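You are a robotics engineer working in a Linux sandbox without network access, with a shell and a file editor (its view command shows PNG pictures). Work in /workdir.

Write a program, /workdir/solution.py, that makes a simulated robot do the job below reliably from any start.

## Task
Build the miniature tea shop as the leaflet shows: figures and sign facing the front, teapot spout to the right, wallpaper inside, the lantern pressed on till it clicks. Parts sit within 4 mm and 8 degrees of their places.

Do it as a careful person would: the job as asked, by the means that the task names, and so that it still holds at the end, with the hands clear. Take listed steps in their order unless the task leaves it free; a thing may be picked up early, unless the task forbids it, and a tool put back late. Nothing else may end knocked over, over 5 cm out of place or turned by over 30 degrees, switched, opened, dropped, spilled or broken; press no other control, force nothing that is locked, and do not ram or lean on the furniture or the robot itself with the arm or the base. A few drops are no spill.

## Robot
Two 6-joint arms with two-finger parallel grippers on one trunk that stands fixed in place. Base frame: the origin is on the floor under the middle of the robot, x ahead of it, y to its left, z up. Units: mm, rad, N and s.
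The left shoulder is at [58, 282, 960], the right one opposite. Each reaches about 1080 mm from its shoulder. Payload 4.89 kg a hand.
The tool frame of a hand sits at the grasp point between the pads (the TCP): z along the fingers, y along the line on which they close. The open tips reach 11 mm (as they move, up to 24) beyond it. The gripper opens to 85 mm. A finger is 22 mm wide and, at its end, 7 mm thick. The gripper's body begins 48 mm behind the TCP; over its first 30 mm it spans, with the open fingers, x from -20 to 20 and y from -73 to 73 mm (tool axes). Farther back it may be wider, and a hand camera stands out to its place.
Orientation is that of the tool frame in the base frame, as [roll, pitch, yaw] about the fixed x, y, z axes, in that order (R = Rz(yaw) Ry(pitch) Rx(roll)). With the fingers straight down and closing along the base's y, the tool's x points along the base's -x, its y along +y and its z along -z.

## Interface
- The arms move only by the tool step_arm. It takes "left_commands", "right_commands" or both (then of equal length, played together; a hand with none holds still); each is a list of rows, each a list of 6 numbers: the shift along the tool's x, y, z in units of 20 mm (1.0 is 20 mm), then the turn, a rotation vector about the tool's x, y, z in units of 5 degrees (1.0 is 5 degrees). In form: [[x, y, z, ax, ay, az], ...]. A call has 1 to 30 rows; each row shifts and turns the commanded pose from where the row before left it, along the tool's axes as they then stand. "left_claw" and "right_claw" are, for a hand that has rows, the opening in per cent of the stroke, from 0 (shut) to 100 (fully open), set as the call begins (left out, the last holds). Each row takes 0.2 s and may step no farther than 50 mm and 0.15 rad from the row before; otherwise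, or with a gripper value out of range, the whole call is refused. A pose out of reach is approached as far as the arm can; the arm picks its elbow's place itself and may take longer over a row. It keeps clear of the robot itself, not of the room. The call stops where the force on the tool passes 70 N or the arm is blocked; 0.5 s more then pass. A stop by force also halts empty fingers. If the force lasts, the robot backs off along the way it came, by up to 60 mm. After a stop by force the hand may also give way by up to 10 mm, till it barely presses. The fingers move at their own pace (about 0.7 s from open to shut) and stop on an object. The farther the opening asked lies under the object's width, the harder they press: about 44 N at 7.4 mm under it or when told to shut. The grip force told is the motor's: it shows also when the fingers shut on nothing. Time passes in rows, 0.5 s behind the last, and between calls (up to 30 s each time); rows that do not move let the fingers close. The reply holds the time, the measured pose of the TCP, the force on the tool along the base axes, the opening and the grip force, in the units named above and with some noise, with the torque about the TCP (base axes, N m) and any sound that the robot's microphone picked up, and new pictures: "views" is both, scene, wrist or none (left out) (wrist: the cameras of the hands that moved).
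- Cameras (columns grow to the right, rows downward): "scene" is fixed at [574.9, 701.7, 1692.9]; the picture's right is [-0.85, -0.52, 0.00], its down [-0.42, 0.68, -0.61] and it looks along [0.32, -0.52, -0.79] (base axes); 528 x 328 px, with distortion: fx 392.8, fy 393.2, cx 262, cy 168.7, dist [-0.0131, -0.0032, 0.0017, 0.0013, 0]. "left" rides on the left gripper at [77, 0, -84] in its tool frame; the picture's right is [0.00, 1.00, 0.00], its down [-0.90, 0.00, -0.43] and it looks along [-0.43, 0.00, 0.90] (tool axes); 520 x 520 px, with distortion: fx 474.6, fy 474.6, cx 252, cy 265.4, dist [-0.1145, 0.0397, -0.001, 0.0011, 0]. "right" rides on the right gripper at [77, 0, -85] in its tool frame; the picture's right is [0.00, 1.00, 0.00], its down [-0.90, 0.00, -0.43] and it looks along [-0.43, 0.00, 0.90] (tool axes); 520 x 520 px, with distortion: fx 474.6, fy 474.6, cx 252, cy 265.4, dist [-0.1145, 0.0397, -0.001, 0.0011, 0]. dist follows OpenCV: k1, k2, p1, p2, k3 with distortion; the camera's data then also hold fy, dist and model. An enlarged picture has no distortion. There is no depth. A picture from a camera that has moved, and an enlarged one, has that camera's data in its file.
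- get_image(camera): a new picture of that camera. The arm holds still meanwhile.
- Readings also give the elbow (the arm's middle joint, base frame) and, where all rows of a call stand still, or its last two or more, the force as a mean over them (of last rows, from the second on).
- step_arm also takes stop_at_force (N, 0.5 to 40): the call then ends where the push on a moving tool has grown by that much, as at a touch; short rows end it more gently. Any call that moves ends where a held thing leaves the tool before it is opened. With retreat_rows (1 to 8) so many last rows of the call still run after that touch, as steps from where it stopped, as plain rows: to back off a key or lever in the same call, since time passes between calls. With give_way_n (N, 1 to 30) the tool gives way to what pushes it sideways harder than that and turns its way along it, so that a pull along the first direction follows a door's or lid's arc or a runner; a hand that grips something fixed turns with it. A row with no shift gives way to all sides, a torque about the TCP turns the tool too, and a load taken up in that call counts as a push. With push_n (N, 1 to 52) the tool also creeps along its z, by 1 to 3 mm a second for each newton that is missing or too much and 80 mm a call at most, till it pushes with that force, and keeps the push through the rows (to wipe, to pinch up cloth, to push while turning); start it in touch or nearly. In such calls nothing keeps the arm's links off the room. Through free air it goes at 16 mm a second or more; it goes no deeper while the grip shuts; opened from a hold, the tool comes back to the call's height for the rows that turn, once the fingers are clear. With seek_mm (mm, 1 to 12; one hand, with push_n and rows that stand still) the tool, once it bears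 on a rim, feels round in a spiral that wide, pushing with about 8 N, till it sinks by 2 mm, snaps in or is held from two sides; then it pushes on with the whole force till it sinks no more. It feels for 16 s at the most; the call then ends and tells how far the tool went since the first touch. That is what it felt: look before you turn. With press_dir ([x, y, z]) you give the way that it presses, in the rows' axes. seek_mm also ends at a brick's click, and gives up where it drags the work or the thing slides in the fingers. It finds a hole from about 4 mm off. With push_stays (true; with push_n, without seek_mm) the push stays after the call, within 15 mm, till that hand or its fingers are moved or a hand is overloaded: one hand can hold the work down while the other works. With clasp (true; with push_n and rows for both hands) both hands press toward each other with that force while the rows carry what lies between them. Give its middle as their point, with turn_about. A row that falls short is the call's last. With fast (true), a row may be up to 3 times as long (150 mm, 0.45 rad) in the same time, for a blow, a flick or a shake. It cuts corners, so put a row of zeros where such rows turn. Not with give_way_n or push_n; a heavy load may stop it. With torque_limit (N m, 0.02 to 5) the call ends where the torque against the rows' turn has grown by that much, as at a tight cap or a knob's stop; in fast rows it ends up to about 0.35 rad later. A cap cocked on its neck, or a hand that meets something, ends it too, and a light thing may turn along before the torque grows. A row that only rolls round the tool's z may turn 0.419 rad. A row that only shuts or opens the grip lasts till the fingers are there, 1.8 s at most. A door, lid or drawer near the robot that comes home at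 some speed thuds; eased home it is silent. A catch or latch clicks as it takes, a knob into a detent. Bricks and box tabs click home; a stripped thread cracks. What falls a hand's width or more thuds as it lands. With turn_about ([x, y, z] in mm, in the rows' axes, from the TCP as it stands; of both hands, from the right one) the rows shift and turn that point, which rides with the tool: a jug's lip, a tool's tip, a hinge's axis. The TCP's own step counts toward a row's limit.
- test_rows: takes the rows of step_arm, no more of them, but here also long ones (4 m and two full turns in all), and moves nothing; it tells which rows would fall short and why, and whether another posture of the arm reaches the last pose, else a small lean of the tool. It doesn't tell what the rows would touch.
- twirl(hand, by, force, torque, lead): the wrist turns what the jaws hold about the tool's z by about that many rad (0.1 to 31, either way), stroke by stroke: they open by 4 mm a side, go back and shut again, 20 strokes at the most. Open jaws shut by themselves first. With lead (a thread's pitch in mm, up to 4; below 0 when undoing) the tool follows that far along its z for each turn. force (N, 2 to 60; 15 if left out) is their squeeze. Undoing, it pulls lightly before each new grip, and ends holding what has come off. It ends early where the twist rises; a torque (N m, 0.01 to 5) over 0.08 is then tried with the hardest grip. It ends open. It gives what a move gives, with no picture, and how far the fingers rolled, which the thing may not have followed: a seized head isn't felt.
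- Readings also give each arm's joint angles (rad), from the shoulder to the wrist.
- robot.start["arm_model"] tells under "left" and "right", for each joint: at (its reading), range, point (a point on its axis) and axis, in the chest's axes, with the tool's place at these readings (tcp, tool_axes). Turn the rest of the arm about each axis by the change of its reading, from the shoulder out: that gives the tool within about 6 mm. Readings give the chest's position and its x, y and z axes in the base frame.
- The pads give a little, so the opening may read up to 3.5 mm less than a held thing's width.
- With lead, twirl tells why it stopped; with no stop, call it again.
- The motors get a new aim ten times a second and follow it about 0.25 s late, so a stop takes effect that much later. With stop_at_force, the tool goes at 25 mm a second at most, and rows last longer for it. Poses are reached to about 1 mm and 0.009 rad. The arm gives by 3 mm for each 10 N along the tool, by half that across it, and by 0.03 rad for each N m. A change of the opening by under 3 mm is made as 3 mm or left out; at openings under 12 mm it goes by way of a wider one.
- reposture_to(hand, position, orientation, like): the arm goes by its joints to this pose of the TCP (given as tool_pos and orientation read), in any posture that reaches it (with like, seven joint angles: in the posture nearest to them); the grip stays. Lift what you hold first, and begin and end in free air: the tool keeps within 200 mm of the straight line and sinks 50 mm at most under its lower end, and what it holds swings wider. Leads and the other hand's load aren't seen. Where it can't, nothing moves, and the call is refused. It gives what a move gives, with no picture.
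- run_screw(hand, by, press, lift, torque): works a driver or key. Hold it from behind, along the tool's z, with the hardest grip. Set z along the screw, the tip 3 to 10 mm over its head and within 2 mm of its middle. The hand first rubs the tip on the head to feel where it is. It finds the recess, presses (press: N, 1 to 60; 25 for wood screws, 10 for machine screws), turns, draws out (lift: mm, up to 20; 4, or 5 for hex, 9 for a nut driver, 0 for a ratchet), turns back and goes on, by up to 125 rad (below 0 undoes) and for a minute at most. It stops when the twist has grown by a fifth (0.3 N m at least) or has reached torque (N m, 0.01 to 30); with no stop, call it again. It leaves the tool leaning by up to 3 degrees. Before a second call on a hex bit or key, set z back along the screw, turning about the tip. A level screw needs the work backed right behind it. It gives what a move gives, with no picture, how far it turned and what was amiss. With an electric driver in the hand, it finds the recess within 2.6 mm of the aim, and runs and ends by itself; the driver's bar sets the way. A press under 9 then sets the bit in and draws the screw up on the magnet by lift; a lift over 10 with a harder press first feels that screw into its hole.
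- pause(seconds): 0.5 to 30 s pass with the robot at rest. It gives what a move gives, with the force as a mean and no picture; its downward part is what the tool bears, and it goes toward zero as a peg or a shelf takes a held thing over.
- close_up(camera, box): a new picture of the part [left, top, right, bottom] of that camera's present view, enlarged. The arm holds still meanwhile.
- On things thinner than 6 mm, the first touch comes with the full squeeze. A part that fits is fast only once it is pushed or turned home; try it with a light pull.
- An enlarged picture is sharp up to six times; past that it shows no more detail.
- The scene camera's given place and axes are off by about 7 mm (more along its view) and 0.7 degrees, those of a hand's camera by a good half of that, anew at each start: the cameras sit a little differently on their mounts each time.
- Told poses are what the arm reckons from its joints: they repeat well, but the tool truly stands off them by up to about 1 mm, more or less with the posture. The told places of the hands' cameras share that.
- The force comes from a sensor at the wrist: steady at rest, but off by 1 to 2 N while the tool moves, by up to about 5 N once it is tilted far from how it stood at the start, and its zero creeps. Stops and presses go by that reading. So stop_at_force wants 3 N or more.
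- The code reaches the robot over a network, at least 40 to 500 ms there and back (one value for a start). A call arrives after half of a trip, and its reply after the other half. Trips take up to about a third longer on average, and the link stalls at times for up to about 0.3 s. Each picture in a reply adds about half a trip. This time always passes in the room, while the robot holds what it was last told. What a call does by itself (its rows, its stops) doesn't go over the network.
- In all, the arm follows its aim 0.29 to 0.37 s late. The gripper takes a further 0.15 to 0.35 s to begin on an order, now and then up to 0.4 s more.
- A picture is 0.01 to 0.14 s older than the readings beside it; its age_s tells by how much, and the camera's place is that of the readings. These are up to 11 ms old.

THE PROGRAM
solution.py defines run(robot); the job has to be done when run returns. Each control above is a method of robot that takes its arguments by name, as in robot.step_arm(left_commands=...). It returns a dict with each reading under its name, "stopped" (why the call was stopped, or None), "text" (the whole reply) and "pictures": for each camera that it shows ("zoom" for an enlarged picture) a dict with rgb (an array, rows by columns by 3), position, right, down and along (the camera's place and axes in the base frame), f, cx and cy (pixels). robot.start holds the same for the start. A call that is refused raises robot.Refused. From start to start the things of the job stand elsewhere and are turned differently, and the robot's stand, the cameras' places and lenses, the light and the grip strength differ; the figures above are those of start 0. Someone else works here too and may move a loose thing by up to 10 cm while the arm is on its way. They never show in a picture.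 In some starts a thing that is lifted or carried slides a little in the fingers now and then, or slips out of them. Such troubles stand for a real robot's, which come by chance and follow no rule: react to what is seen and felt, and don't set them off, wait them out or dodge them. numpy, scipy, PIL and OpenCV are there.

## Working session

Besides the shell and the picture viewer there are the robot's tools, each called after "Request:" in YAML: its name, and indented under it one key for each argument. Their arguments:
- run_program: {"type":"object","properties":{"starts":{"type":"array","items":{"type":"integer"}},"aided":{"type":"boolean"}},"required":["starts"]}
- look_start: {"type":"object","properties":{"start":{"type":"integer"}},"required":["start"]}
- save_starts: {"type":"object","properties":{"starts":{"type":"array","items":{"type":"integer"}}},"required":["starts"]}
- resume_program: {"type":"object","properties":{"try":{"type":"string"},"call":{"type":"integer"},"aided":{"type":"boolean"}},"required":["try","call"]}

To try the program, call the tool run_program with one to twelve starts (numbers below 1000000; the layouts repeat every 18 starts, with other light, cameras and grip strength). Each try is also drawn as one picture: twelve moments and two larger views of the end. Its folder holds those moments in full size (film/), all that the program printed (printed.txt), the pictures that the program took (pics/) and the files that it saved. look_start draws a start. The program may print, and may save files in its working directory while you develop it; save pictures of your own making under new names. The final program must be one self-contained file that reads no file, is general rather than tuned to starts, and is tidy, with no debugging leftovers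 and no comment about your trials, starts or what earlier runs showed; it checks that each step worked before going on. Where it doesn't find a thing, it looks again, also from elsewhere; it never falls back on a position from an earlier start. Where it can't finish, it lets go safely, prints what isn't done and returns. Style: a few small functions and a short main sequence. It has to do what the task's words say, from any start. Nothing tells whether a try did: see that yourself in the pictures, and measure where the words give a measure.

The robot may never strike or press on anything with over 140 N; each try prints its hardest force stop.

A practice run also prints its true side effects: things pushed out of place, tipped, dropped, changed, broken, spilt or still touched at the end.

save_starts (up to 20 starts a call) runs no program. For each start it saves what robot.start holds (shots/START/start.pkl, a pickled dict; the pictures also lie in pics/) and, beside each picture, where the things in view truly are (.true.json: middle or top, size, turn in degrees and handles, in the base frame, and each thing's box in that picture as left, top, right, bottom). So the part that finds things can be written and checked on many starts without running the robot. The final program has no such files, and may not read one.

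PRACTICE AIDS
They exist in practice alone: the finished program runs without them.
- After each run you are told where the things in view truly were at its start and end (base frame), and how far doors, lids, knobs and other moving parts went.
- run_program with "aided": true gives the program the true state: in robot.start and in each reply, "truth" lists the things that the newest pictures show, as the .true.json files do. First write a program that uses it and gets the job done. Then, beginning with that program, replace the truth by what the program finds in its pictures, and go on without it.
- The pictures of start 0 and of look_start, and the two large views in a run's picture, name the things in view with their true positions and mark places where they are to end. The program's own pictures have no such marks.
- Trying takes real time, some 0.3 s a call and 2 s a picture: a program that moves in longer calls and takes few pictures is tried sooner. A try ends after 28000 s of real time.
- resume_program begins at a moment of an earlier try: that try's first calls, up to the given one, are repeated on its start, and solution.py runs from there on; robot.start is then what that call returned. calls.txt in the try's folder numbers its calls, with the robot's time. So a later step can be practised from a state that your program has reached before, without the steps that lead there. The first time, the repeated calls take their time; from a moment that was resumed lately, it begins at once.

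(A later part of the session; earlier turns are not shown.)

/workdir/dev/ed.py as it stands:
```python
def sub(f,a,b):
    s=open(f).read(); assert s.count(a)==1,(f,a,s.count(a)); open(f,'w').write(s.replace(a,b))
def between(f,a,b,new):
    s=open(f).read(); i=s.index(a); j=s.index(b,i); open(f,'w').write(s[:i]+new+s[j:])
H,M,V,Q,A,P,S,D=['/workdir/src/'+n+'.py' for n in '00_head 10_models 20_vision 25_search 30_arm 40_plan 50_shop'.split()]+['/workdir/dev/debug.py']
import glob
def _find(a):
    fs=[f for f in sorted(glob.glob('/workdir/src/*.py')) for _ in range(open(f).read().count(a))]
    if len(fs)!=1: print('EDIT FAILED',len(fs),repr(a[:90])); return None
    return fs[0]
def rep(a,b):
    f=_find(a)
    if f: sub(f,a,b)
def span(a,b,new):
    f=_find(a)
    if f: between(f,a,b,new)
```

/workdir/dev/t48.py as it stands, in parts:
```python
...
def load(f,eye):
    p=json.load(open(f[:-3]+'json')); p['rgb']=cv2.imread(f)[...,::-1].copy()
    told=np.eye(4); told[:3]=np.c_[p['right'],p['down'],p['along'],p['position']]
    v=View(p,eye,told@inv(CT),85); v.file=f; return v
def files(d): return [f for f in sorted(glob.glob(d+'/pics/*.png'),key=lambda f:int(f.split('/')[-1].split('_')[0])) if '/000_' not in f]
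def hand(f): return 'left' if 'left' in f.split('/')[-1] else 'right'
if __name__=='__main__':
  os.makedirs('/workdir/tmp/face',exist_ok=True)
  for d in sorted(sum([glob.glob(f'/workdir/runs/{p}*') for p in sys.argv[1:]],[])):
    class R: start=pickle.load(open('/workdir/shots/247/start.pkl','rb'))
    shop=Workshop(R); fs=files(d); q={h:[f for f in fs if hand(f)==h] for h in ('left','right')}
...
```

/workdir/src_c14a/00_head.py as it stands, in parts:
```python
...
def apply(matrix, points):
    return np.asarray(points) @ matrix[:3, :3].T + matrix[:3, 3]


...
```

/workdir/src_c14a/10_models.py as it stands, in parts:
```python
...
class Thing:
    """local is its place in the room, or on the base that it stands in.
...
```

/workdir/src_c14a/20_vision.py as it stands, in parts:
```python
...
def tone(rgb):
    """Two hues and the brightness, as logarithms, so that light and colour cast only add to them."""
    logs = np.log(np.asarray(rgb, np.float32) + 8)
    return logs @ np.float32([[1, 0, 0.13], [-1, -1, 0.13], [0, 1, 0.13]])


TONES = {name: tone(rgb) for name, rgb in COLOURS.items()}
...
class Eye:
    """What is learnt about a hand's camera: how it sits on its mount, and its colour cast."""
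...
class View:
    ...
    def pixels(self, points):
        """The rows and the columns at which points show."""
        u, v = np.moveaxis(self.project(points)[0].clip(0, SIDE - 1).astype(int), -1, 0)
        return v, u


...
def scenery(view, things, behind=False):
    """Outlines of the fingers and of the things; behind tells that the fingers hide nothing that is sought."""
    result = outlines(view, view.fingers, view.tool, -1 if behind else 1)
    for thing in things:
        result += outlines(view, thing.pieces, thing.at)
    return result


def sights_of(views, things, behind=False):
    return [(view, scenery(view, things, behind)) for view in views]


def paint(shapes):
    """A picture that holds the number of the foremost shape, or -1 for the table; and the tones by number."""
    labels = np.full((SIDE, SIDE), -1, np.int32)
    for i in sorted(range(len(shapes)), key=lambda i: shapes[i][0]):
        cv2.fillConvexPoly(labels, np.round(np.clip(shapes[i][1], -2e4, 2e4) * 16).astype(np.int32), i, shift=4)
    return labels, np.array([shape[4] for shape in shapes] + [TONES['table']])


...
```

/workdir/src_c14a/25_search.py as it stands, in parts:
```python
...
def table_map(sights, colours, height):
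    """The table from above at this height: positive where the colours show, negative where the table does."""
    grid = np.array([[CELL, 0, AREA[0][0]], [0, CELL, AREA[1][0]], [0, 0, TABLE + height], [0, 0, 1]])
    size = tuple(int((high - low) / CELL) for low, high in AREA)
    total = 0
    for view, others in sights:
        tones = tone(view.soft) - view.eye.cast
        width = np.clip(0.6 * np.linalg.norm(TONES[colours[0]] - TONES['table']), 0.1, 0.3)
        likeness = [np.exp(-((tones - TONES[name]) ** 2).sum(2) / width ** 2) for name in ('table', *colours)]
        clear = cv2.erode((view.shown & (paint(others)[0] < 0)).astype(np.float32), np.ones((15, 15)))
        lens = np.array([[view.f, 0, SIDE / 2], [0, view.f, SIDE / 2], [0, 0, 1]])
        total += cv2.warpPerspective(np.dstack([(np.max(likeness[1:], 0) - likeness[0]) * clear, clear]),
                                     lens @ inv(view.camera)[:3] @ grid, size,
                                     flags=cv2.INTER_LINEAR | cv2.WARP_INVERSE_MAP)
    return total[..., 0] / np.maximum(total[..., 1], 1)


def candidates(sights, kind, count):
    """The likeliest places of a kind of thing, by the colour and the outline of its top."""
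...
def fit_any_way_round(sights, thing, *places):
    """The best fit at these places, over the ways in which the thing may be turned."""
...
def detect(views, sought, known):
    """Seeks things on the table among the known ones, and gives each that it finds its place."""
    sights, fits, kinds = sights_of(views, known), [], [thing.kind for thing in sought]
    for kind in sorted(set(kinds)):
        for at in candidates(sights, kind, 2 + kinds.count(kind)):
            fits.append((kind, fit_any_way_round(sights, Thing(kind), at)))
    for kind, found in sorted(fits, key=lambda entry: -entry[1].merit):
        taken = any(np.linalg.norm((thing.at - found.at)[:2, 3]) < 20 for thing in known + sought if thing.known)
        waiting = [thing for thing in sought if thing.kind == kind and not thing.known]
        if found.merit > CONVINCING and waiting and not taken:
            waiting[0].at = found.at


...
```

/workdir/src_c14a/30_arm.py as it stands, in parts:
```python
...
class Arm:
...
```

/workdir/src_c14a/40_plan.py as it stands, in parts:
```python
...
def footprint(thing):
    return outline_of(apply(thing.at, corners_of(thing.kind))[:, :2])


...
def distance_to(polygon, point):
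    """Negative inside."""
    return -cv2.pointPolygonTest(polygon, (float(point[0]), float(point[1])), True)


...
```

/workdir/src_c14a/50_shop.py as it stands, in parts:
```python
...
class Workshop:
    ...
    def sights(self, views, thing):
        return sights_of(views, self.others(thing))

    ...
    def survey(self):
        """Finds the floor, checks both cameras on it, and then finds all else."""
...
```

View /workdir/tmp/a.png

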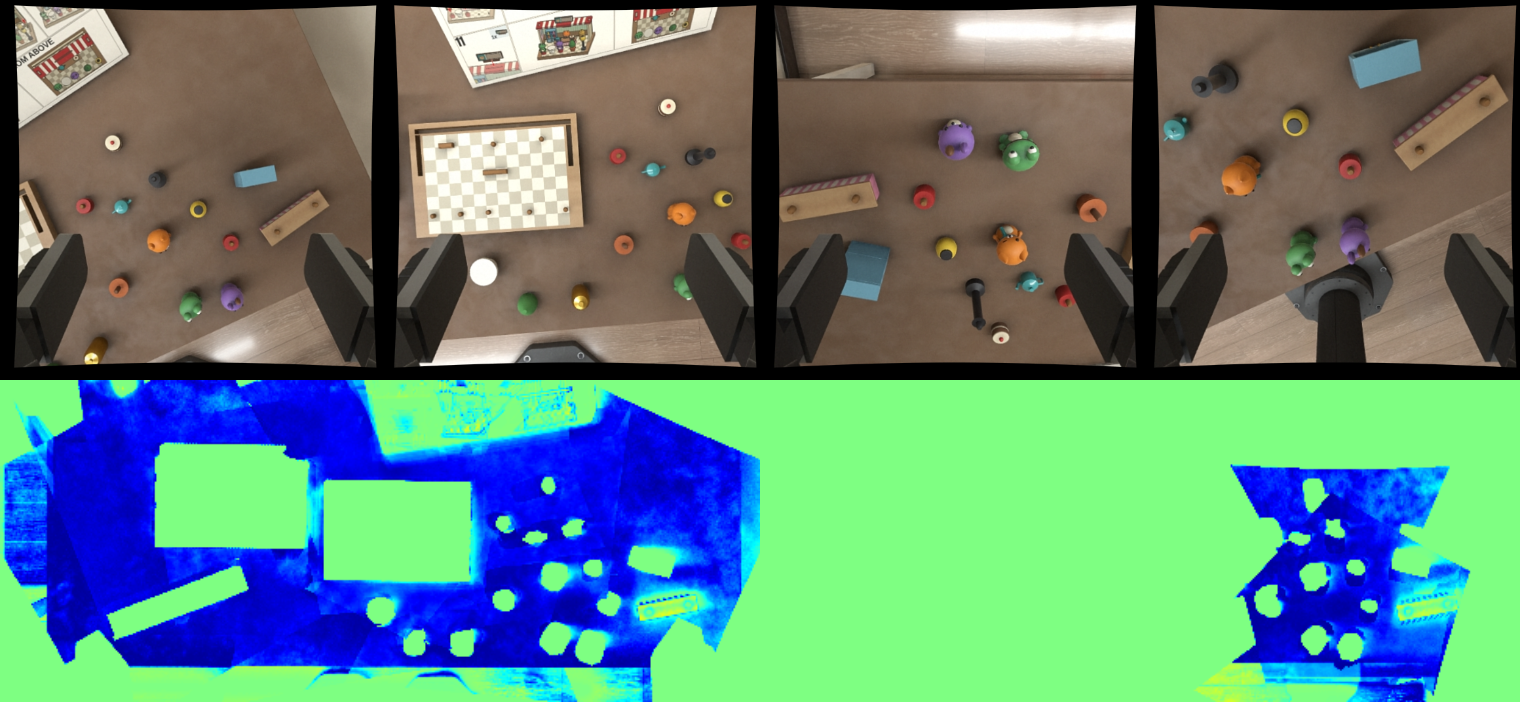

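```bash
cd /workdir/dev; cat > e_.py <<'E'
from ed import *
rep("    return total[..., 0] / np.maximum(total[..., 1], 1)\n","    return (total[..., 0] - 0.005) / (total[..., 1] + 0.01)  # what no view shows counts half as table\n")
rep("candidates(sights, kind, 2 + kinds.count(kind))","candidates(sights, kind, kinds.count(kind) + max(2, 7 - len(kinds)))")
rep("taken = any(np.linalg.norm((thing.at - found.at)[:2, 3]) < 20 for thing in known + sought if thing.known)",
    "taken = any(distance_to(footprint(thing), found.at[:2, 3]) < 6 for thing in known + sought if thing.known)")
E
python e_.py; cat > t60.py <<'E'
# t60.py RUN... : replay the first survey; rounds needed, rank of each true thing, and the best false merit when a thing is absent
from t48 import *
import t48
for d in sorted(sum([glob.glob(f'/workdir/runs/{p}*') for p in sys.argv[1:]],[])):
    class R: start=pickle.load(open('/workdir/shots/247/start.pkl','rb'))
    shop=Workshop(R); fs=files(d); q={h:[f for f in fs if hand(f)==h] for h in ('left','right')}
    Workshop.travel=lambda *a,**k:None
    Arm.look=lambda arm:load(q[arm.name].pop(0),arm.eye)
    rounds=[]
    def det(views,sought,known):
        if sought: rounds.append((views,[t.kind for t in sought]))
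        detect(views,sought,known)
    t48.detect=det
    try: shop.survey()
    except Exception as e: print(d,'ERR',repr(e)); continue
    views=rounds[0][0][:6]; s=sights_of(views,shop.things); wrong=[]; ranks=[]
    for t in shop.things:
        if t.base: continue
        for at in candidates(s,t.kind,7):
            f=fit_any_way_round(s,Thing(t.kind),at)
            if not any(distance_to(footprint(o),f.at[:2,3])<6 for o in shop.things): wrong.append((round(float(f.merit),2),t.kind,int(f.at[0,3]),int(f.at[1,3])))
        c=[np.linalg.norm((at-t.at)[:2,3])<22 for at in candidates(shop.sights(views,t),t.kind,9)]
        if not c[0]: ranks.append((t.kind,c.index(True) if any(c) else None))
    print(d[-3:],[k for _,k in rounds[1:]],'ranks',ranks,'false',sorted(wrong)[:-3:-1],flush=True)
E
(timeout 570 python t60.py 047_start297 047_start298 047_start28 047_start290 044_start26[4-9] > ../tmp/d1.txt 2>&1 & timeout 570 python t60.py 047_start29[1-6] 042_start26 044_start27[0-1] > ../tmp/d2.txt 2>&1; wait); cat ../tmp/d1.txt ../tmp/d2.txt | cut -c1-200
```

```text
264 [['stool']] ranks [('stool', 1)] false [(0.12, 'table', 1093, -306), (0.12, 'lamp post', 583, -107)]
265 [['counter']] ranks [] false [(0.16, 'table', 1108, -391), (0.14, 'cake', 1106, -384)]
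266 [] ranks [] false [(0.14, 'table', 606, 179), (0.13, 'table', 1147, 43)]
267 [] ranks [] false [(0.15, 'table', 1093, -284), (0.14, 'table', 606, 177)]
268 [] ranks [] false [(0.13, 'table', 1076, -235), (0.12, 'table', 1060, -400)]
260 [['counter'], ['counter']] ranks [('rack', None), ('counter', None)] false [(0.15, 'table', 1097, -301), (0.14, 'table', 1138, 86)]
261 [['counter'], ['counter']] ranks [('rack', None), ('counter', None)] false [(0.13, 'table', 1111, -369), (0.1, 'table', 606, -5)]
262 [] ranks [('rack', None)] false [(0.15, 'table', 1102, -322), (0.11, 'table', 1147, 64)]
263 [] ranks [] false [(0.17, 'table', 1136, 59), (0.13, 'table', 1108, -327)]
270 [] ranks [] false [(0.16, 'table', 1111, -276), (0.13, 'cake', 1110, -283)]
```

```bash
cd /workdir/dev; cat > t61.py <<'E'
# t61.py RUN... : replay the first survey and cache overview views + things in tmp/sv/
from t48 import *
import t48
os.makedirs('/workdir/tmp/sv',exist_ok=True)
def cached(f):
    c=pickle.load(open(f,'rb')); views=[]
    for file,m,cast in c['views']:
        e=Eye(); e.mount,e.cast=m,cast; views.append(load(file,e))
    things=[Thing(k,l) for k,l,b in c['things']]
    for t,(k,l,b) in zip(things,c['things']): t.base=things[1] if b else None
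    return views,things
if __name__=='__main__':
  for d in sorted(sum([glob.glob(f'/workdir/runs/{p}*') for p in sys.argv[1:]],[])):
    class R: start=pickle.load(open('/workdir/shots/247/start.pkl','rb'))
    shop=Workshop(R); fs=files(d); q={h:[f for f in fs if hand(f)==h] for h in ('left','right')}
    Workshop.travel=lambda *a,**k:None
    Arm.look=lambda arm:load(q[arm.name].pop(0),arm.eye)
    rounds=[]
    def det(views,sought,known):
        if sought: rounds.append((views,[t.kind for t in sought]))
        detect(views,sought,known)
    t48.detect=det
    try: shop.survey()
    except Exception as e: print(d,'ERR',repr(e)); continue
    pickle.dump(dict(views=[(v.file,v.eye.mount,v.eye.cast) for v in rounds[0][0][:6]],things=[(t.kind,t.local,bool(t.base)) for t in shop.things]),open(f'/workdir/tmp/sv/{d[-3:]}.pkl','wb'))
    print(d[-3:],[k for _,k in rounds[1:]],end='; ',flush=True)
E
(timeout 570 python t61.py 047_start297 047_start298 047_start28 047_start290 044_start26[45] 039_start23[0-3] > ../tmp/d1.txt 2>&1 & timeout 570 python t61.py 047_start29[1-6] 042_start26[012] 044_start26[678] > ../tmp/d2.txt 2>&1; wait); cat ../tmp/d1.txt ../tmp/d2.txt; cat > t62.py <<'E'
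from t61 import *
np.set_printoptions(precision=2,suppress=True)
print({k:TONES[k] for k in ('table','wood','oak','peg')})
for f in sorted(glob.glob('/workdir/tmp/sv/*')):
    views,things=cached(f); out=[]
    for kind,pts in (('counter',[(x,0,31) for x in (-20,0,20)]),('rack',[(x,-40,0) for x in (-110,-80,80,110)])):
        t=next(t for t in things if t.kind==kind); ts=[]
        for v in views:
            px=v.pixels(apply(t.at,pts)); ok=v.shown[px]&(paint(scenery(v,[o for o in things if o is not t]))[0][px]<0)
            ts+=list(tone(v.soft[px])[ok]-v.eye.cast)
        out+=[t.at[:2,3].astype(int),np.median(ts,0)]
    print(f[-7:-4],*out)
E
python t62.py
```

```text
230 []; 231 []; 232 []; 233 []; 264 [['stool']]; 265 [['counter']]; 287 []; 288 []; 289 []; 290 []; 260 [['counter'], ['counter']]; 261 [['counter'], ['counter']]; 262 []; 266 []; 267 []; 268 []; 291 []; 292 []; 293 []; 294 []; {'table': array([ 0.17, -0.15,  1.8 ], dtype=float32), 'wood': array([ 0.17, -0.23,  1.97], dtype=float32), 'oak': array([ 0.2 , -0.26,  1.91], dtype=float32), 'peg': array([ 0.27, -0.35,  1.81], dtype=float32)}
230 [ 992 -184] [ 0.19 -0.28  1.94] [934 431] [ 0.18 -0.24  1.93]
231 [ 982 -132] [ 0.19 -0.28  1.95] [874 509] [ 0.17 -0.23  1.94]
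232 [ 983 -270] [ 0.19 -0.28  1.94] [899 367] [ 0.17 -0.23  1.91]
233 [ 950 -208] [ 0.18 -0.26  1.95] [924 378] [ 0.18 -0.22  1.93]
260 [ 849 -467] [ 0.22 -0.29  1.85] [934 378] [ 0.19 -0.23  1.89]
261 [ 738 -523] [ 0.21 -0.28  1.85] [942 313] [ 0.19 -0.24  1.89]
262 [ 896 -119] [ 0.18 -0.26  1.94] [964 371] [ 0.19 -0.24  1.89]
264 [ 974 -153] [ 0.19 -0.27  1.95] [888 410] [ 0.17 -0.22  1.95]
265 [937 -81] [ 0.19 -0.27  1.92] [850 440] [ 0.16 -0.23  1.96]
266 [ 991 -184] [ 0.19 -0.28  1.92] [934 431] [ 0.18 -0.23  1.91]
267 [ 982 -133] [ 0.19 -0.28  1.95] [874 508] [ 0.17 -0.21  1.94]
268 [ 983 -268] [ 0.19 -0.28  1.97] [899 368] [ 0.18 -0.23  1.92]
287 [ 951 -209] [ 0.18 -0.27  1.94] [924 378] [ 0.19 -0.23  1.9 ]
288 [1046 -240] [ 0.19 -0.28  1.94] [945 447] [ 0.18 -0.24  1.92]
289 [ 789 -409] [ 0.21 -0.28  1.9 ] [968 263] [ 0.19 -0.24  1.9 ]
290 [ 993 -296] [ 0.19 -0.28  1.94] [924 406] [ 0.18 -0.23  1.92]
291 [ 808 -150] [ 0.18 -0.26  1.95] [925 475] [ 0.19 -0.25  1.92]
292 [1043 -175] [ 0.2  -0.29  1.94] [919 412] [ 0.18 -0.24  1.92]
293 [691 -53] [ 0.16 -0.19  1.97] [909 393] [ 0.17 -0.23  1.91]
294 [1017 -221] [ 0.19 -0.28  1.94] [991 380] [ 0.19 -0.25  1.9 ]
```

```bash
cd /workdir; cmp solution.py tmp/solution_047.py && echo same; wc -l solution.py; diff -r src src_c14a; ls src; ls tmp/sv
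```

```text
same
2197 solution.py
diff -r src/25_search.py src_c14a/25_search.py
44c44
<     return (total[..., 0] - 0.005) / (total[..., 1] + 0.01)  # what no view shows counts half as table
---
>     return total[..., 0] / np.maximum(total[..., 1], 1)
107c107
<         for at in candidates(sights, kind, kinds.count(kind) + max(2, 7 - len(kinds))):
---
>         for at in candidates(sights, kind, 2 + kinds.count(kind)):
110c110
<         taken = any(distance_to(footprint(thing), found.at[:2, 3]) < 6 for thing in known + sought if thing.known)
---
>         taken = any(np.linalg.norm((thing.at - found.at)[:2, 3]) < 20 for thing in known + sought if thing.known)
00_head.py
10_models.py
20_vision.py
25_search.py
27_hunt.py
30_arm.py
40_plan.py
45_rescue.py
50_shop.py
230.pkl
231.pkl
232.pkl
233.pkl
260.pkl
261.pkl
262.pkl
264.pkl
265.pkl
266.pkl
267.pkl
268.pkl
287.pkl
288.pkl
289.pkl
290.pkl
291.pkl
292.pkl
293.pkl
294.pkl
```

```bash
cd /workdir; cat src/00_head.py src/10_models.py
```

```text
"""Builds the miniature tea shop in the leaflet's order.

Every thing is a small model of coloured convex pieces, fitted to the edges in the hand cameras' pictures.
A planner picks the hand and the grip for each part from the arms' reach and the room around the fingers.
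Units are mm and degrees; a place is a 4 x 4 matrix; a thing's front is its -y side.
"""
from contextlib import suppress
from dataclasses import dataclass, replace
from functools import lru_cache
from itertools import permutations, product

import cv2
import numpy as np
from scipy.ndimage import gaussian_filter1d
from scipy.optimize import least_squares
from scipy.spatial import ConvexHull
from scipy.spatial.transform import Rotation

TABLE = 740.0
BATCH = 50  # how many poses are judged at a time


class Trouble(Exception):
    """A step did not work."""


class Blocked(Trouble):
    """An arm stopped short without touching anything, as it does when the other arm is in its way."""


# ---------------------------------------------------------------- geometry

def place(x=0.0, y=0.0, z=0.0, yaw=0.0, pitch=0.0, roll=0.0):
    (ca, cb, cc), (sa, sb, sc) = (f(np.radians([yaw, pitch, roll])) for f in (np.cos, np.sin))
    return np.array([[ca * cb, ca * sb * sc - sa * cc, ca * sb * cc + sa * sc, x],
                     [sa * cb, sa * sb * sc + ca * cc, sa * sb * cc - ca * sc, y],
                     [-sb, cb * sc, cb * cc, z], [0, 0, 0, 1]])


def twist(six):
    """The place given by a shift and a rotation vector."""
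    matrix = np.eye(4)
    matrix[:3, :3] = Rotation.from_rotvec(six[3:], degrees=True).as_matrix()
    matrix[:3, 3] = six[:3]
    return matrix


def untwist(matrix):
    return np.r_[matrix[:3, 3], Rotation.from_matrix(matrix[:3, :3]).as_rotvec(degrees=True)]


def inv(matrix):
    return np.linalg.inv(matrix)


def apply(matrix, points):
    return np.asarray(points) @ matrix[:3, :3].T + matrix[:3, 3]


def raised(matrix, height):
    return place(z=height) @ matrix


def backed(tool, height):
    """A tool's place drawn back as steeply as it can go along its pads."""
    return place(*height * ((0, 0, 1) - tool[2, 1] * tool[:3, 1])) @ tool


def yaw_of(matrix):
    return np.degrees(np.arctan2(matrix[1, 0], matrix[0, 0]))


def upright(matrix, z):
    return place(*matrix[:2, 3], z, yaw_of(matrix))


def lean_of(matrix):
    return np.degrees(np.arccos(np.clip(matrix[2, 2], -1, 1)))


def wrap(angle, period=360):
    return (angle + period / 2) % period - period / 2


def batches(poses):
    return np.array_split(poses, len(poses) // BATCH + 1)


# ---------------------------------------------------------------- models of the things

COLOURS = dict(  # as they show where the table shows as given
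    table=(110, 92, 78), white=(235, 234, 224), grey=(208, 204, 186), dim=(105, 98, 88), wood=(182, 153, 120),
    oak=(160, 130, 98), peg=(130, 97, 66), dark=(62, 48, 36), red=(160, 58, 56), maroon=(92, 35, 31),
    clay=(174, 103, 69), rust=(105, 64, 44), green=(78, 125, 76), leaf=(62, 99, 55), purple=(107, 81, 129),
    orange=(184, 108, 47), teal=(78, 138, 137), sky=(116, 160, 177), blue=(72, 94, 101), shelf=(42, 58, 61),
    yellow=(190, 165, 60), gold=(115, 82, 32), black=(50, 48, 47), pink=(140, 108, 112), cream=(214, 203, 178),
    beige=(135, 128, 108), cocoa=(80, 58, 48), mint=(130, 152, 125), panel=(90, 70, 48), rose=(134, 88, 98),
    chalk=(150, 146, 138))


@dataclass
class Piece:
    """A convex body, or with a normal a flat patch on the body listed before it; vague if only its colour counts."""
    colour: str
    points: np.ndarray
    normal: tuple = None
    vague: bool = False
    light: float = 0.0


def ring(radius, z, x=0.0, y=0.0, count=32):
    angles = np.arange(count) * 2 * np.pi / count
    return np.c_[x + radius * np.cos(angles), y + radius * np.sin(angles), np.full(count, z)]


def lathe(colour, *profile, x=0.0, y=0.0, top=None):
    """A turned body from (radius, height) pairs; top is the colour of its level top, if that shows."""
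    body = [Piece(colour, np.vstack([ring(r, z, x, y) for r, z in profile]))]
    return body + ([Piece(top, ring(*profile[-1], x, y), (0, 0, 1))] if top else [])


def ball(colour, x, y, z, *radii):
    """A ball with one radius, or with one along each axis."""
    count = 32 if radii[0] > 10 else 12
    unit = np.vstack([ring(np.cos(a), np.sin(a), count=count) for a in np.radians(np.arange(-82.5, 90, 15))])
    return [Piece(colour, unit * radii + (x, y, z))]


def patch(colour, xs, ys, zs, normal, vague=False):
    return [Piece(colour, np.array(list(product(xs, ys, zs)), float), normal, vague)]


def block(colour, xs, ys, zs, top=None):
    return patch(colour, xs, ys, zs, None) + (patch(top, xs, ys, zs[1:], (0, 0, 1)) if top else [])


def rod(colour, start, end, radius):
    return [Piece(colour, np.vstack([ball(colour, *p, radius)[0].points[::3] for p in (start, end)]))]


def peg(x, y, z, top, colour='peg'):
    return lathe(colour, (4, z), (4, top - 2.2), (2.5, top), x=x, y=y)


def tab(colour, x, y, half, z, top, bevel=1.5):
    return [Piece(colour, np.array([(x + i * (half - cut), y + j * (4 - cut), h) for i in (-1, 1) for j in (-1, 1)
                                    for cut, h in ((0, z), (0, top - 2.2), (bevel, top))]))]


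def figure(colour):
    pieces = lathe(colour, (13, 0), (14.6, 5), (15.3, 9), (12.5, 18), (9, 25)) + ball('beige', 0, -13, 13.5, 7, 4, 9)
    for side in (-1, 1):
        pieces += rod(colour, (side * 11.3, -2.3, 20), (side * 15.5, -5, 12.4), 3.4)
    return pieces


def round_head(colour):
    return (ball(colour, 0, 0, 38.4, 18.2, 18.2, 16.3) + ball('white', 0, -17.6, 34.8, 3.8, 1.5, 1.5)
            + ball('black', 0, -19.4, 36, 1.5) + ball('black', -7.3, -16.8, 42, 1.8))


def wall(paper, half):
    front = (0, -1, 0)
    return (block('beige', (-half, half), (-4, 4), (0, 126), 'cream')
            + patch('panel', (1 - half, half - 1), (-4,), (15, 49.5), front)
            + patch(paper, (1 - half, half - 1), (-4,), (49.5, 125.5), front))


def floor_pieces():
    up = (0, 0, 1)
    pieces = block('dark', (-140, 140), (-95, 95), (-22, 0), 'wood')
    pieces += patch('white', (-118, 118), (-90, 74), (0,), up)
    xs, ys = np.linspace(-118, 118, 13), np.linspace(74, -90, 9)
    for i, j in product(range(12), range(8)):
        if (i + j) % 2 == 0:
            pieces += patch('grey', xs[i:i + 2], ys[j:j + 2], (0,), up)
    pieces += patch('dark', (-130.3, 130.3), (77.7, 86.3), (0,), up)
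    for side in (-1, 1):
        pieces += patch('dark', (side * 121.7, side * 130.3), (7.7, 76.3), (0,), up)
    for x, y in ((-108, -60), (-62, -60), (-16, -60), (52, -64), (112, -64), (0, 52), (80, 54)):
        pieces += peg(x, y, 0, 9)
    return pieces + tab('peg', -78, 55, 12, 0, 9) + tab('peg', 0, 6, 20, 0, 9)


def rack_pieces():
    pieces = block('dark', (-140, 140), (-80, 80), (-22, 0), 'oak')
    for x, y, length, width in ((0, 60, 131, 4.5), (-70, 0, 35.2, 4.5), (70, 0, 35.2, 4.5), (0, -60, 31.2, 3)):
        pieces += patch('dark', (x - length, x + length), (y - width, y + width), (0,), (0, 0, 1))
    return pieces


def awning_pieces():
    up = (0, 0, 1)
    pieces = block('maroon', (-138, 138), (-26, 26), (0, 10), 'red')
    for side in (-1, 1):
        for x in (38, 66, 94):
            pieces += patch('white', (side * x, side * (x + 14)), (-26.4, 26.4), (10.3,), up)
            for y in (-1, 1):
                pieces += patch('dim', (side * x, side * (x + 14)), (y * 26.4,), (0, 10.3), (0, y, 0))
        pieces += patch('dark', (side * 121, side * 131), (-11, 11), (10,), up)
    return pieces + patch('dark', (-30.4, 30.4), (-2.8, 2.8), (10,), up)


def dresser_pieces():
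    pieces = block('blue', (-26, 26), (-12, 12), (0, 73), 'sky')
    for zs, cups in (((50, 70), ('gold', 'pink')), ((26, 48), ('rust', 'maroon'))):
        pieces += patch('shelf', (-23.5, 23.5), (-12,), zs, (0, -1, 0))
        for colour, xs in zip(cups, ((-18, -9), (9, 18))):
            pieces += patch(colour, xs, (-12,), (zs[1] - 13, zs[1]), (0, -1, 0), vague=True)
    return pieces


def counter_pieces():
    pieces = block('rose', (-55, 55), (-14, 14), (0, 28))
    for side, x in product((-1, 1), np.arange(-4, 5) * 11.45):
        pieces += patch('chalk', (x - 3.3, x + 3.3), (side * 14,), (5.5, 22.3), (0, side, 0))
    return pieces + block('panel', (-58, 58), (-16, 16), (28, 31), 'wood') + peg(-38, 0, 31, 40) + peg(38, 0, 31, 40)


def frog_pieces():
    pieces = figure('green') + ball('green', 0, 0, 37.2, 18.9, 16.7, 11.1)
    for side in (-1, 1):
        pieces += (ball('green', side * 9.9, -4, 50.5, 6.2) + ball('white', side * 9.5, -9.4, 51.3, 3.8)
                   + ball('black', side * 9.5, -11.9, 51.8, 1.6) + ball('green', side * 10.3, -9.8, 2.5, 6, 5.8, 1.5))
    return pieces


MODELS = {
    'floor': floor_pieces(),
    'rack': rack_pieces(),
    'urn': lathe('gold', (15, 0), (15, 40), (11, 46), (2.5, 48)) + lathe('gold', (2.5, 48), (4, 54)),
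    'cat': (figure('orange') + round_head('orange') + rod('teal', (4, -12.5, 22), (6.9, -16, 11), 2.4)
            + lathe('orange', (7.4, 48), (0.7, 60.6), x=-10.2) + lathe('orange', (7.4, 48), (0.7, 60.6), x=10.2)),
    'dresser': dresser_pieces(),
    'counter': counter_pieces(),
    'cake': (lathe('cocoa', (13, 0), (13, 7.5)) + lathe('beige', (13.1, 7.5), (13.1, 9)) +
             lathe('cocoa', (13, 9), (13, 17)) + lathe('beige', (13, 17), (13, 18.3), top='cream')
             + ball('red', 0, 0, 21, 3.4)),
    'teapot': (lathe('teal', (10.5, 0), (12, 11), (10.7, 17), (6, 21), (2, 22)) + lathe('teal', (2, 22), (3, 26))
               + rod('teal', (-11, 0, 16), (-17.3, 0, 15.5), 1.4) + rod('teal', (-17.5, 0, 15), (-17.5, 0, 7), 1.4)
               + rod('teal', (-11, 0, 6), (-17.3, 0, 6.5), 1.4)
               + rod('teal', (11, 0, 8), (15.5, 0, 12.5), 1.7) + rod('teal', (15.5, 0, 12.5), (18, 0, 19.5), 1.7)),
    'stool': lathe('maroon', (13, 0), (13, 16.5), (12, 18), top='red') + peg(0, 0, 18, 27),
    'table': (lathe('dim', (14, 0), (14, 10), (6, 14)) + lathe('dim', (6, 14), (5, 28))
              + lathe('dim', (22, 28), (22, 36), top='white')),
    'rabbit': (figure('purple') + round_head('purple') + ball('black', 7.3, -16.8, 42, 1.8)
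               + ball('purple', -7.2, 0, 60.2, 4.5, 4.5, 10.6) + ball('cocoa', 7.2, 0, 60.2, 4.5, 4.5, 10.6)),
    'frog': frog_pieces(),
    'lamp post': (lathe('black', (14, 0), (14, 10), (6, 15)) + lathe('black', (6, 15), (5.3, 63))
                  + lathe('black', (5.3, 63), (8.3, 66)) + peg(0, 0, 66, 75, 'black')),
    'plant pot': (lathe('rust', (12, 0), (14.3, 18)) + lathe('rust', (16, 18), (16, 22), top='clay')
                  + peg(0, 0, 22, 41, 'rust')),
    'lantern': (lathe('yellow', (9, 0), (13, 5), (14, 11), (12.7, 19), (8, 25))
                + lathe('black', (8, 25), (8, 28))),
    'bush': lathe('leaf', (14, 0), (17, 5), (17, 9), (16, 20), (9.5, 34), (3, 44)),
    'long wall': wall('mint', 130) + patch('black', (-21, 21), (-4,), (82, 113), (0, -1, 0)),
    'short wall': (wall('pink', 34) + [Piece('cocoa', ring(20, 0)[:, [0, 2, 1]] + (0, -4, 87.5), (0, -1, 0)),
                                       Piece('sky', ring(17, 0)[:, [0, 2, 1]] + (0, -4, 87.5), (0, -1, 0))]
                   + tab('cream', 0, 0, 10, 126, 136, 2.2)),
    'awning': awning_pieces(),
    'sign': (block('cocoa', (-30, 30), (-2.5, 2.5), (0, 12))
             + block('cocoa', (-45, 45), (-2.5, 2.5), (12, 44), 'rust')
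             + patch('teal', (-42.3, -17), (-2.5,), (14, 42.3), (0, -1, 0))
             + patch('dim', (-17, 42.3), (-2.5,), (14, 42.3), (0, -1, 0))),
}
MODELS['lamp'] = MODELS['lamp post'][:-1] + [replace(p, points=p.points + (0, 0, 66)) for p in MODELS['lantern']]

RACK_SLOT = 12.0  # how deep the walls and the sign stand in the rack
RACKED = [('long wall', 0, 60), ('short wall', -70, 0), ('short wall', 70, 0), ('sign', 0, -60)]
SUNK = {kind: [Piece(p.colour, np.maximum(p.points, (-np.inf, -np.inf, RACK_SLOT)), p.normal) for p in MODELS[kind]]
        for kind, _, _ in RACKED}
MODELS['full rack'] = MODELS['rack'] + [Piece(p.colour, p.points + (x, y, -RACK_SLOT), p.normal)
                                        for kind, x, y in RACKED for p in SUNK[kind]]
FOOT = {'floor': -22, 'rack': -22, 'full rack': -22}  # where the origin is not at the foot
SYMMETRY = {kind: 0 for kind in MODELS}  # the least turn that leaves a thing as it was
SYMMETRY.update({kind: 360 for kind in ('floor', 'rack', 'full rack', 'cat', 'dresser', 'teapot', 'rabbit', 'frog',
                                        'long wall', 'short wall', 'sign')}, counter=180, awning=180)
TOPS = {  # what shows from above: colours, height, and radius or half length and half width
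    'floor': (('white', 'grey', 'wood'), 22, 140, 95), 'rack': (('oak',), 22, 140, 80),
    'full rack': (('cream',), 136, 130, 4), 'long wall': (('cream',), 136, 130, 4),
    'short wall': (('cream',), 136, 34, 4), 'sign': (('rust',), 54, 45, 3),
    'awning': (('red', 'white'), 10, 138, 26), 'counter': (('wood',), 31, 58, 16), 'dresser': (('sky',), 73, 26, 12),
    'urn': (('gold', 'yellow'), 30, 16), 'cat': (('orange',), 36, 18), 'cake': (('cream',), 18, 13),
    'teapot': (('teal',), 12, 12), 'stool': (('red', 'maroon'), 16, 13), 'table': (('white',), 36, 22),
    'rabbit': (('purple',), 36, 18), 'frog': (('green',), 34, 18), 'lamp post': (('black',), 10, 14),
    'plant pot': (('clay',), 22, 16), 'lantern': (('yellow', 'black'), 14, 14), 'bush': (('leaf',), 15, 17),
    'lamp': (('yellow', 'black'), 80, 14)}


@lru_cache(None)
def corners_of(kind):
    points = np.vstack([piece.points for piece in MODELS[kind]])
    return points[ConvexHull(points).vertices]


def middle_of(kind):
    return (corners_of(kind).min(0) + corners_of(kind).max(0)) / 2


def posed(kind, at):
    """A model's pieces as they are lit in that attitude: the more a flat face looks up, the brighter it is."""
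    pieces, up = [], at[2, :3]
    for piece in MODELS[kind] if lean_of(at) > 30 else []:
        boxy = len(piece.points) == 8
        gain = max(up @ piece.normal, 0) - piece.normal[2] - 0.5 if piece.normal else -0.5 * boxy
        pieces.append(replace(piece, light=0.26 * gain))
        for normal in np.diag(np.sign(up))[np.abs(up) > 0.3] if boxy else []:
            face = piece.points[np.argsort(piece.points @ normal)[4:]]
            pieces.append(Piece(piece.colour, face, tuple(normal), light=0.26 * (up @ normal - 0.5)))
    return pieces or MODELS[kind]


@dataclass(eq=False)
class Thing:
    """local is its place in the room, or on the base that it stands in.

    While that is not known it is None, and clue may tell at which place the thing was lost.
    """
    kind: str
    local: np.ndarray = None
    base: 'Thing' = None
    clue: np.ndarray = None

    @property
    def known(self):
        return self.local is not None and (not self.base or self.base.known)

    @property
    def at(self):
        return self.base.at @ self.local if self.base else self.local

    @at.setter
    def at(self, at):
        self.local = inv(self.base.at) @ at if self.base else at

    @property
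    def pieces(self):
        if self.base and self.kind in SUNK:
            return SUNK[self.kind]
        return posed(self.kind, self.at) if self.known else MODELS[self.kind]

    @property
    def middle(self):
        return apply(self.at, middle_of(self.kind))

    @property
    def fallen(self):
        """Whether it is known to be anywhere but in a base or upright on the table."""
        standing = (0, 0, 1, TABLE - FOOT.get(self.kind, 0))
        return self.known and not self.base and not np.allclose(self.at[2], standing, atol=0.01)

    def lose(self, clue=None):
        self.local, self.base, self.clue = None, None, clue
```

```bash
cd /workdir; cat src/20_vision.py
```

```text
# ---------------------------------------------------------------- vision

SIDE = 580  # of a straightened picture, px
AREA, CELL = ((560, 1180), (-700, 760)), 3.0  # the part of the table that is searched, and the search grid
CONVINCING, TRACED, PLAUSIBLE = 0.25, 0.21, 0.14  # the least merit to find a thing, a fallen one, to confirm it


def tone(rgb):
    """Two hues and the brightness, as logarithms, so that light and colour cast only add to them."""
    logs = np.log(np.asarray(rgb, np.float32) + 8)
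    return logs @ np.float32([[1, 0, 0.13], [-1, -1, 0.13], [0, 1, 0.13]])


TONES = {name: tone(rgb) for name, rgb in COLOURS.items()}


def tip_reach(opening):
    """How far the finger tips stand beyond the TCP."""
    return np.sqrt(57 ** 2 - (opening / 2 - 5) ** 2) - 32.5


def finger_pieces(opening):
    half, tip = opening / 2, tip_reach(opening)
    pieces = []
    for side in (-1, 1):
        pieces += block('black', (-11, 11), (side * half, side * (half + 7.5)), (tip - 60, tip))
        pieces += block('black', (-8, 8), (side * half, side * (half + 14)), (tip - 60, tip - 5))
        pieces += block('black', (-15, 15), (side * half, side * (half + 33)), (tip - 60, tip - 40))
    return pieces


class Eye:
    """What is learnt about a hand's camera: how it sits on its mount, and its colour cast."""

    def __init__(self):
        self.mount, self.cast = np.eye(4), np.zeros(3, np.float32)


class View:
    """A hand camera's picture without its distortion, with the places of the camera and the fingers."""

    def __init__(self, picture, eye, tool, opening):
        self.f = picture['f']
        lens = np.array([[self.f, 0, picture['cx']], [0, picture['fy'], picture['cy']], [0, 0, 1]])
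        ideal = np.array([[self.f, 0, SIDE / 2], [0, self.f, SIDE / 2], [0, 0, 1]])
        u, v = cv2.initUndistortRectifyMap(lens, np.array(picture['dist'], float), None, ideal, (SIDE, SIDE),
                                           cv2.CV_32FC1)
        height, width = picture['rgb'].shape[:2]
        self.rgb = cv2.remap(picture['rgb'], u, v, cv2.INTER_LINEAR)
        self.shown = (u > 1) & (v > 1) & (u < width - 2) & (v < height - 2)
        self.soft = cv2.GaussianBlur(self.rgb, (0, 0), 0.8)
        self.told = np.eye(4)
        self.told[:3] = np.c_[picture['right'], picture['down'], picture['along'], picture['position']]
        self.eye, self.tool, self.fingers = eye, tool, finger_pieces(opening)

    @property
    def camera(self):
        return self.told @ self.eye.mount

    def project(self, points, camera=None):
        camera = self.camera if camera is None else camera
        local = (np.asarray(points) - camera[:3, 3]) @ camera[:3, :3]
        return local[..., :2] / np.maximum(local[..., 2:], 1e-3) * self.f + SIDE / 2, local[..., 2]

    def pixels(self, points):
        """The rows and the columns at which points show."""
        u, v = np.moveaxis(self.project(points)[0].clip(0, SIDE - 1).astype(int), -1, 0)
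        return v, u


def in_front(points, camera):
    """The corners of a box or a patch, cut off where it reaches round behind the camera."""
    depth = (points - camera[:3, 3]) @ camera[:3, 2] - 40
    ahead = depth > 0
    a, b = points[ahead, None], points[None, ~ahead]
    part = depth[ahead, None] / (depth[ahead, None] - depth[None, ~ahead])
    return np.vstack([points[ahead], (a + part[..., None] * (b - a)).reshape(-1, 3)])


def outlines(view, pieces, at, layer=0):
    """For each piece in view: its rank in painting, its outline in the picture and in space, and its tone."""
    camera = view.camera
    eye, result, rank, top = camera[:3, 3], [], 0, np.inf
    for piece in pieces:
        points = apply(at, piece.points)
        if piece.normal is None:
            distances, foot = np.linalg.norm(points - eye, axis=1), piece.points[:, 2].min()
            own = -(distances.max() if len(points) == 8 else distances.mean())  # boxes bear other pieces
            from_below = (eye - at[:3, 3]) @ at[:3, 2] < foot
            rank = min(own, rank - 0.01) if from_below else max(own, rank) if foot > top - 2 else own
            top = piece.points[:, 2].max()
        elif at[:3, :3] @ piece.normal @ (eye - points[0]) <= 0:
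            continue
        pixels, depth = view.project(points, camera)
        if len(points) <= 8 and depth.min() < 40 < depth.max():
            points = in_front(points, camera)
            pixels, depth = view.project(points, camera)
        if depth.min() > 10 and (pixels.max(0) > 0).all() and (pixels.min(0) < SIDE).all():
            hull = cv2.convexHull(pixels.astype(np.float32), returnPoints=False)[:, 0]
            shade = TONES[piece.colour] + np.float32([0, 0, piece.light])
            result.append(((layer, rank), pixels[hull], points[hull], depth[hull], shade))
    return result


def scenery(view, things, behind=False):
    """Outlines of the fingers and of the things; behind tells that the fingers hide nothing that is sought."""
    result = outlines(view, view.fingers, view.tool, -1 if behind else 1)
    for thing in things:
        result += outlines(view, thing.pieces, thing.at)
    return result


def sights_of(views, things, behind=False):
    return [(view, scenery(view, things, behind)) for view in views]


def paint(shapes):
    """A picture that holds the number of the foremost shape, or -1 for the table; and the tones by number."""
    labels = np.full((SIDE, SIDE), -1, np.int32)
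    for i in sorted(range(len(shapes)), key=lambda i: shapes[i][0]):
        cv2.fillConvexPoly(labels, np.round(np.clip(shapes[i][1], -2e4, 2e4) * 16).astype(np.int32), i, shift=4)
    return labels, np.array([shape[4] for shape in shapes] + [TONES['table']])


def edge_marks(view, own, others):
    """Points on the visible edges of the own shapes, the edges' normals and the steps in tone across them."""
    labels, tones = paint(own + others)
    labels[~view.shown] = -2
    ends = [np.vstack([np.roll(np.c_[s[1], s[2], s[3], np.full(len(s[3]), i)], shift, 0) for i, s in enumerate(own)])
            for shift in (0, -1)]
    along = ends[1][:, :2] - ends[0][:, :2]
    length = np.linalg.norm(along, axis=1) + 1e-9
    run = np.cumsum(length)
    spots = np.arange(1, run[-1], max(2.5, run[-1] / 2500))
    edge = np.searchsorted(run, spots)
    a, b, part = ends[0][edge], ends[1][edge], ((run[edge] - spots) / length[edge])[:, None]
    pixels = a[:, :2] * part + b[:, :2] * (1 - part)
    near = part / a[:, 5:6] / (part / a[:, 5:6] + (1 - part) / b[:, 5:6])
    points = a[:, 2:5] * near + b[:, 2:5] * (1 - near)
    normals = along[edge, ::-1] * (1, -1) / length[edge, None]
    inner, outer = (labels[tuple(np.clip(np.round(pixels + k * normals), 0, SIDE - 1).astype(int).T[::-1])]
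                    for k in (-1.2, 2))
    steps = tones[inner] - tones[outer]
    keep = ((inner == a[:, 6]) & (outer > -2) & (np.linalg.norm(steps, axis=1) > 0.05)
            & (np.abs(pixels - SIDE / 2) < SIDE / 2 - 3).all(1))
    return points[keep], pixels[keep], normals[keep], steps[keep]


def edge_offsets(view, pixels, normals, steps, reach):
    """How far along each normal the picture has an edge of the expected kind; nan where it has none."""
    offsets = np.arange(-reach - 3, reach + 4)
    lines = pixels[:, None] + offsets[:, None] * normals[:, None]
    across = (normals[:, ::-1] * (1, -1))[:, None]
    rgb = np.mean([cv2.remap(view.rgb, np.float32(lines + k * across), None, cv2.INTER_LINEAR) for k in (-1, 0, 1)],
                  0, np.float32)
    slope = np.linalg.norm(gaussian_filter1d(rgb, 0.9, axis=1, order=1, mode='nearest'), axis=2)
    tones = tone(rgb)
    seen = tones[:, 1:-5] - tones[:, 5:-1]
    size = np.linalg.norm(steps, axis=1)[:, None]
    agreement = np.einsum('nkc,nc->nk', seen, steps) / size
    likeness = agreement / (np.linalg.norm(seen, axis=2) + 1e-6)
    before, here, after = slope[:, 2:-4], slope[:, 3:-3], slope[:, 4:-2]
    good = (here >= before) & (here > after) & (here > 1.2) & (likeness > 0.5) & (agreement > 0.2 * size)
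    merit = good * np.minimum(agreement / size, 1) * likeness * np.exp(-0.7 * (offsets[3:-3] / reach) ** 2)
    best = (np.arange(len(pixels)), merit.argmax(1))
    fine = 0.5 * (before - after)[best] / np.minimum((before - 2 * here + after)[best], -1e-6)
    return np.where(merit[best] > 0, offsets[3:-3][best[1]] + fine, np.nan)


def match_edges(view, pieces, at, others, reach):
    """Model points, normals and the picture's edge points that belong to them; and how many were sought."""
    own = outlines(view, [piece for piece in pieces if not piece.vague], at)
    marks = edge_marks(view, own, others) if own else [[]]
    if not len(marks[0]):
        return np.zeros((0, 3)), np.zeros((0, 2)), np.zeros((0, 2)), 0
    points, pixels, normals, steps = marks
    offsets = edge_offsets(view, pixels, normals, steps, reach)
    hit = ~np.isnan(offsets)
    return apply(inv(at), points[hit]), normals[hit], (pixels + offsets[:, None] * normals)[hit], len(hit)


def misses(view, matches, at, camera=None):
    points, normals, found, _ = matches
    return ((view.project(apply(at, points), camera)[0] - found) * normals).sum(1)


def fit(sights, pieces, at, freedom, pivot=None):
    """Moves a model onto the edges in the sights, pairs of a view and the other outlines in it.

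    freedom tells how far it is likely to be off along and about the axes of pivot.
    Returns the place, the share of the model's edges that were found, and their number.
    """
    pivot, freedom = at if pivot is None else pivot, np.asarray(freedom, float)
    rest, change = inv(pivot) @ at, np.zeros(6)
    for reach in (11, 6, 3, 2):
        matches = [match_edges(view, pieces, pivot @ twist(change) @ rest, others, reach) for view, others in sights]

        def errors(six):
            moved = pivot @ twist(six) @ rest
            return np.concatenate([misses(view, m, moved) for (view, _), m in zip(sights, matches)])

        error = errors(change)
        slopes = np.array([(errors(change + 0.01 * unit) - error) / 0.01 for unit in np.eye(6)]).T * freedom
        scaled, start = np.zeros(6), change / np.maximum(freedom, 1e-9)
        for width in np.array([1, 0.6, 0.4, 0.3, 0.25, 0.25]) * reach:
            weights = 0.25 / (width ** 2 + (error + slopes @ scaled) ** 2) ** 2 * width ** 2
            scaled = -np.linalg.solve(slopes.T * weights @ slopes + np.eye(6), slopes.T * weights @ error + start)
        change = change + scaled * freedom
    found = int((np.abs(errors(change)) < 1.2).sum())
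    return pivot @ twist(change) @ rest, found / max(sum(m[3] for m in matches), 1), found
```

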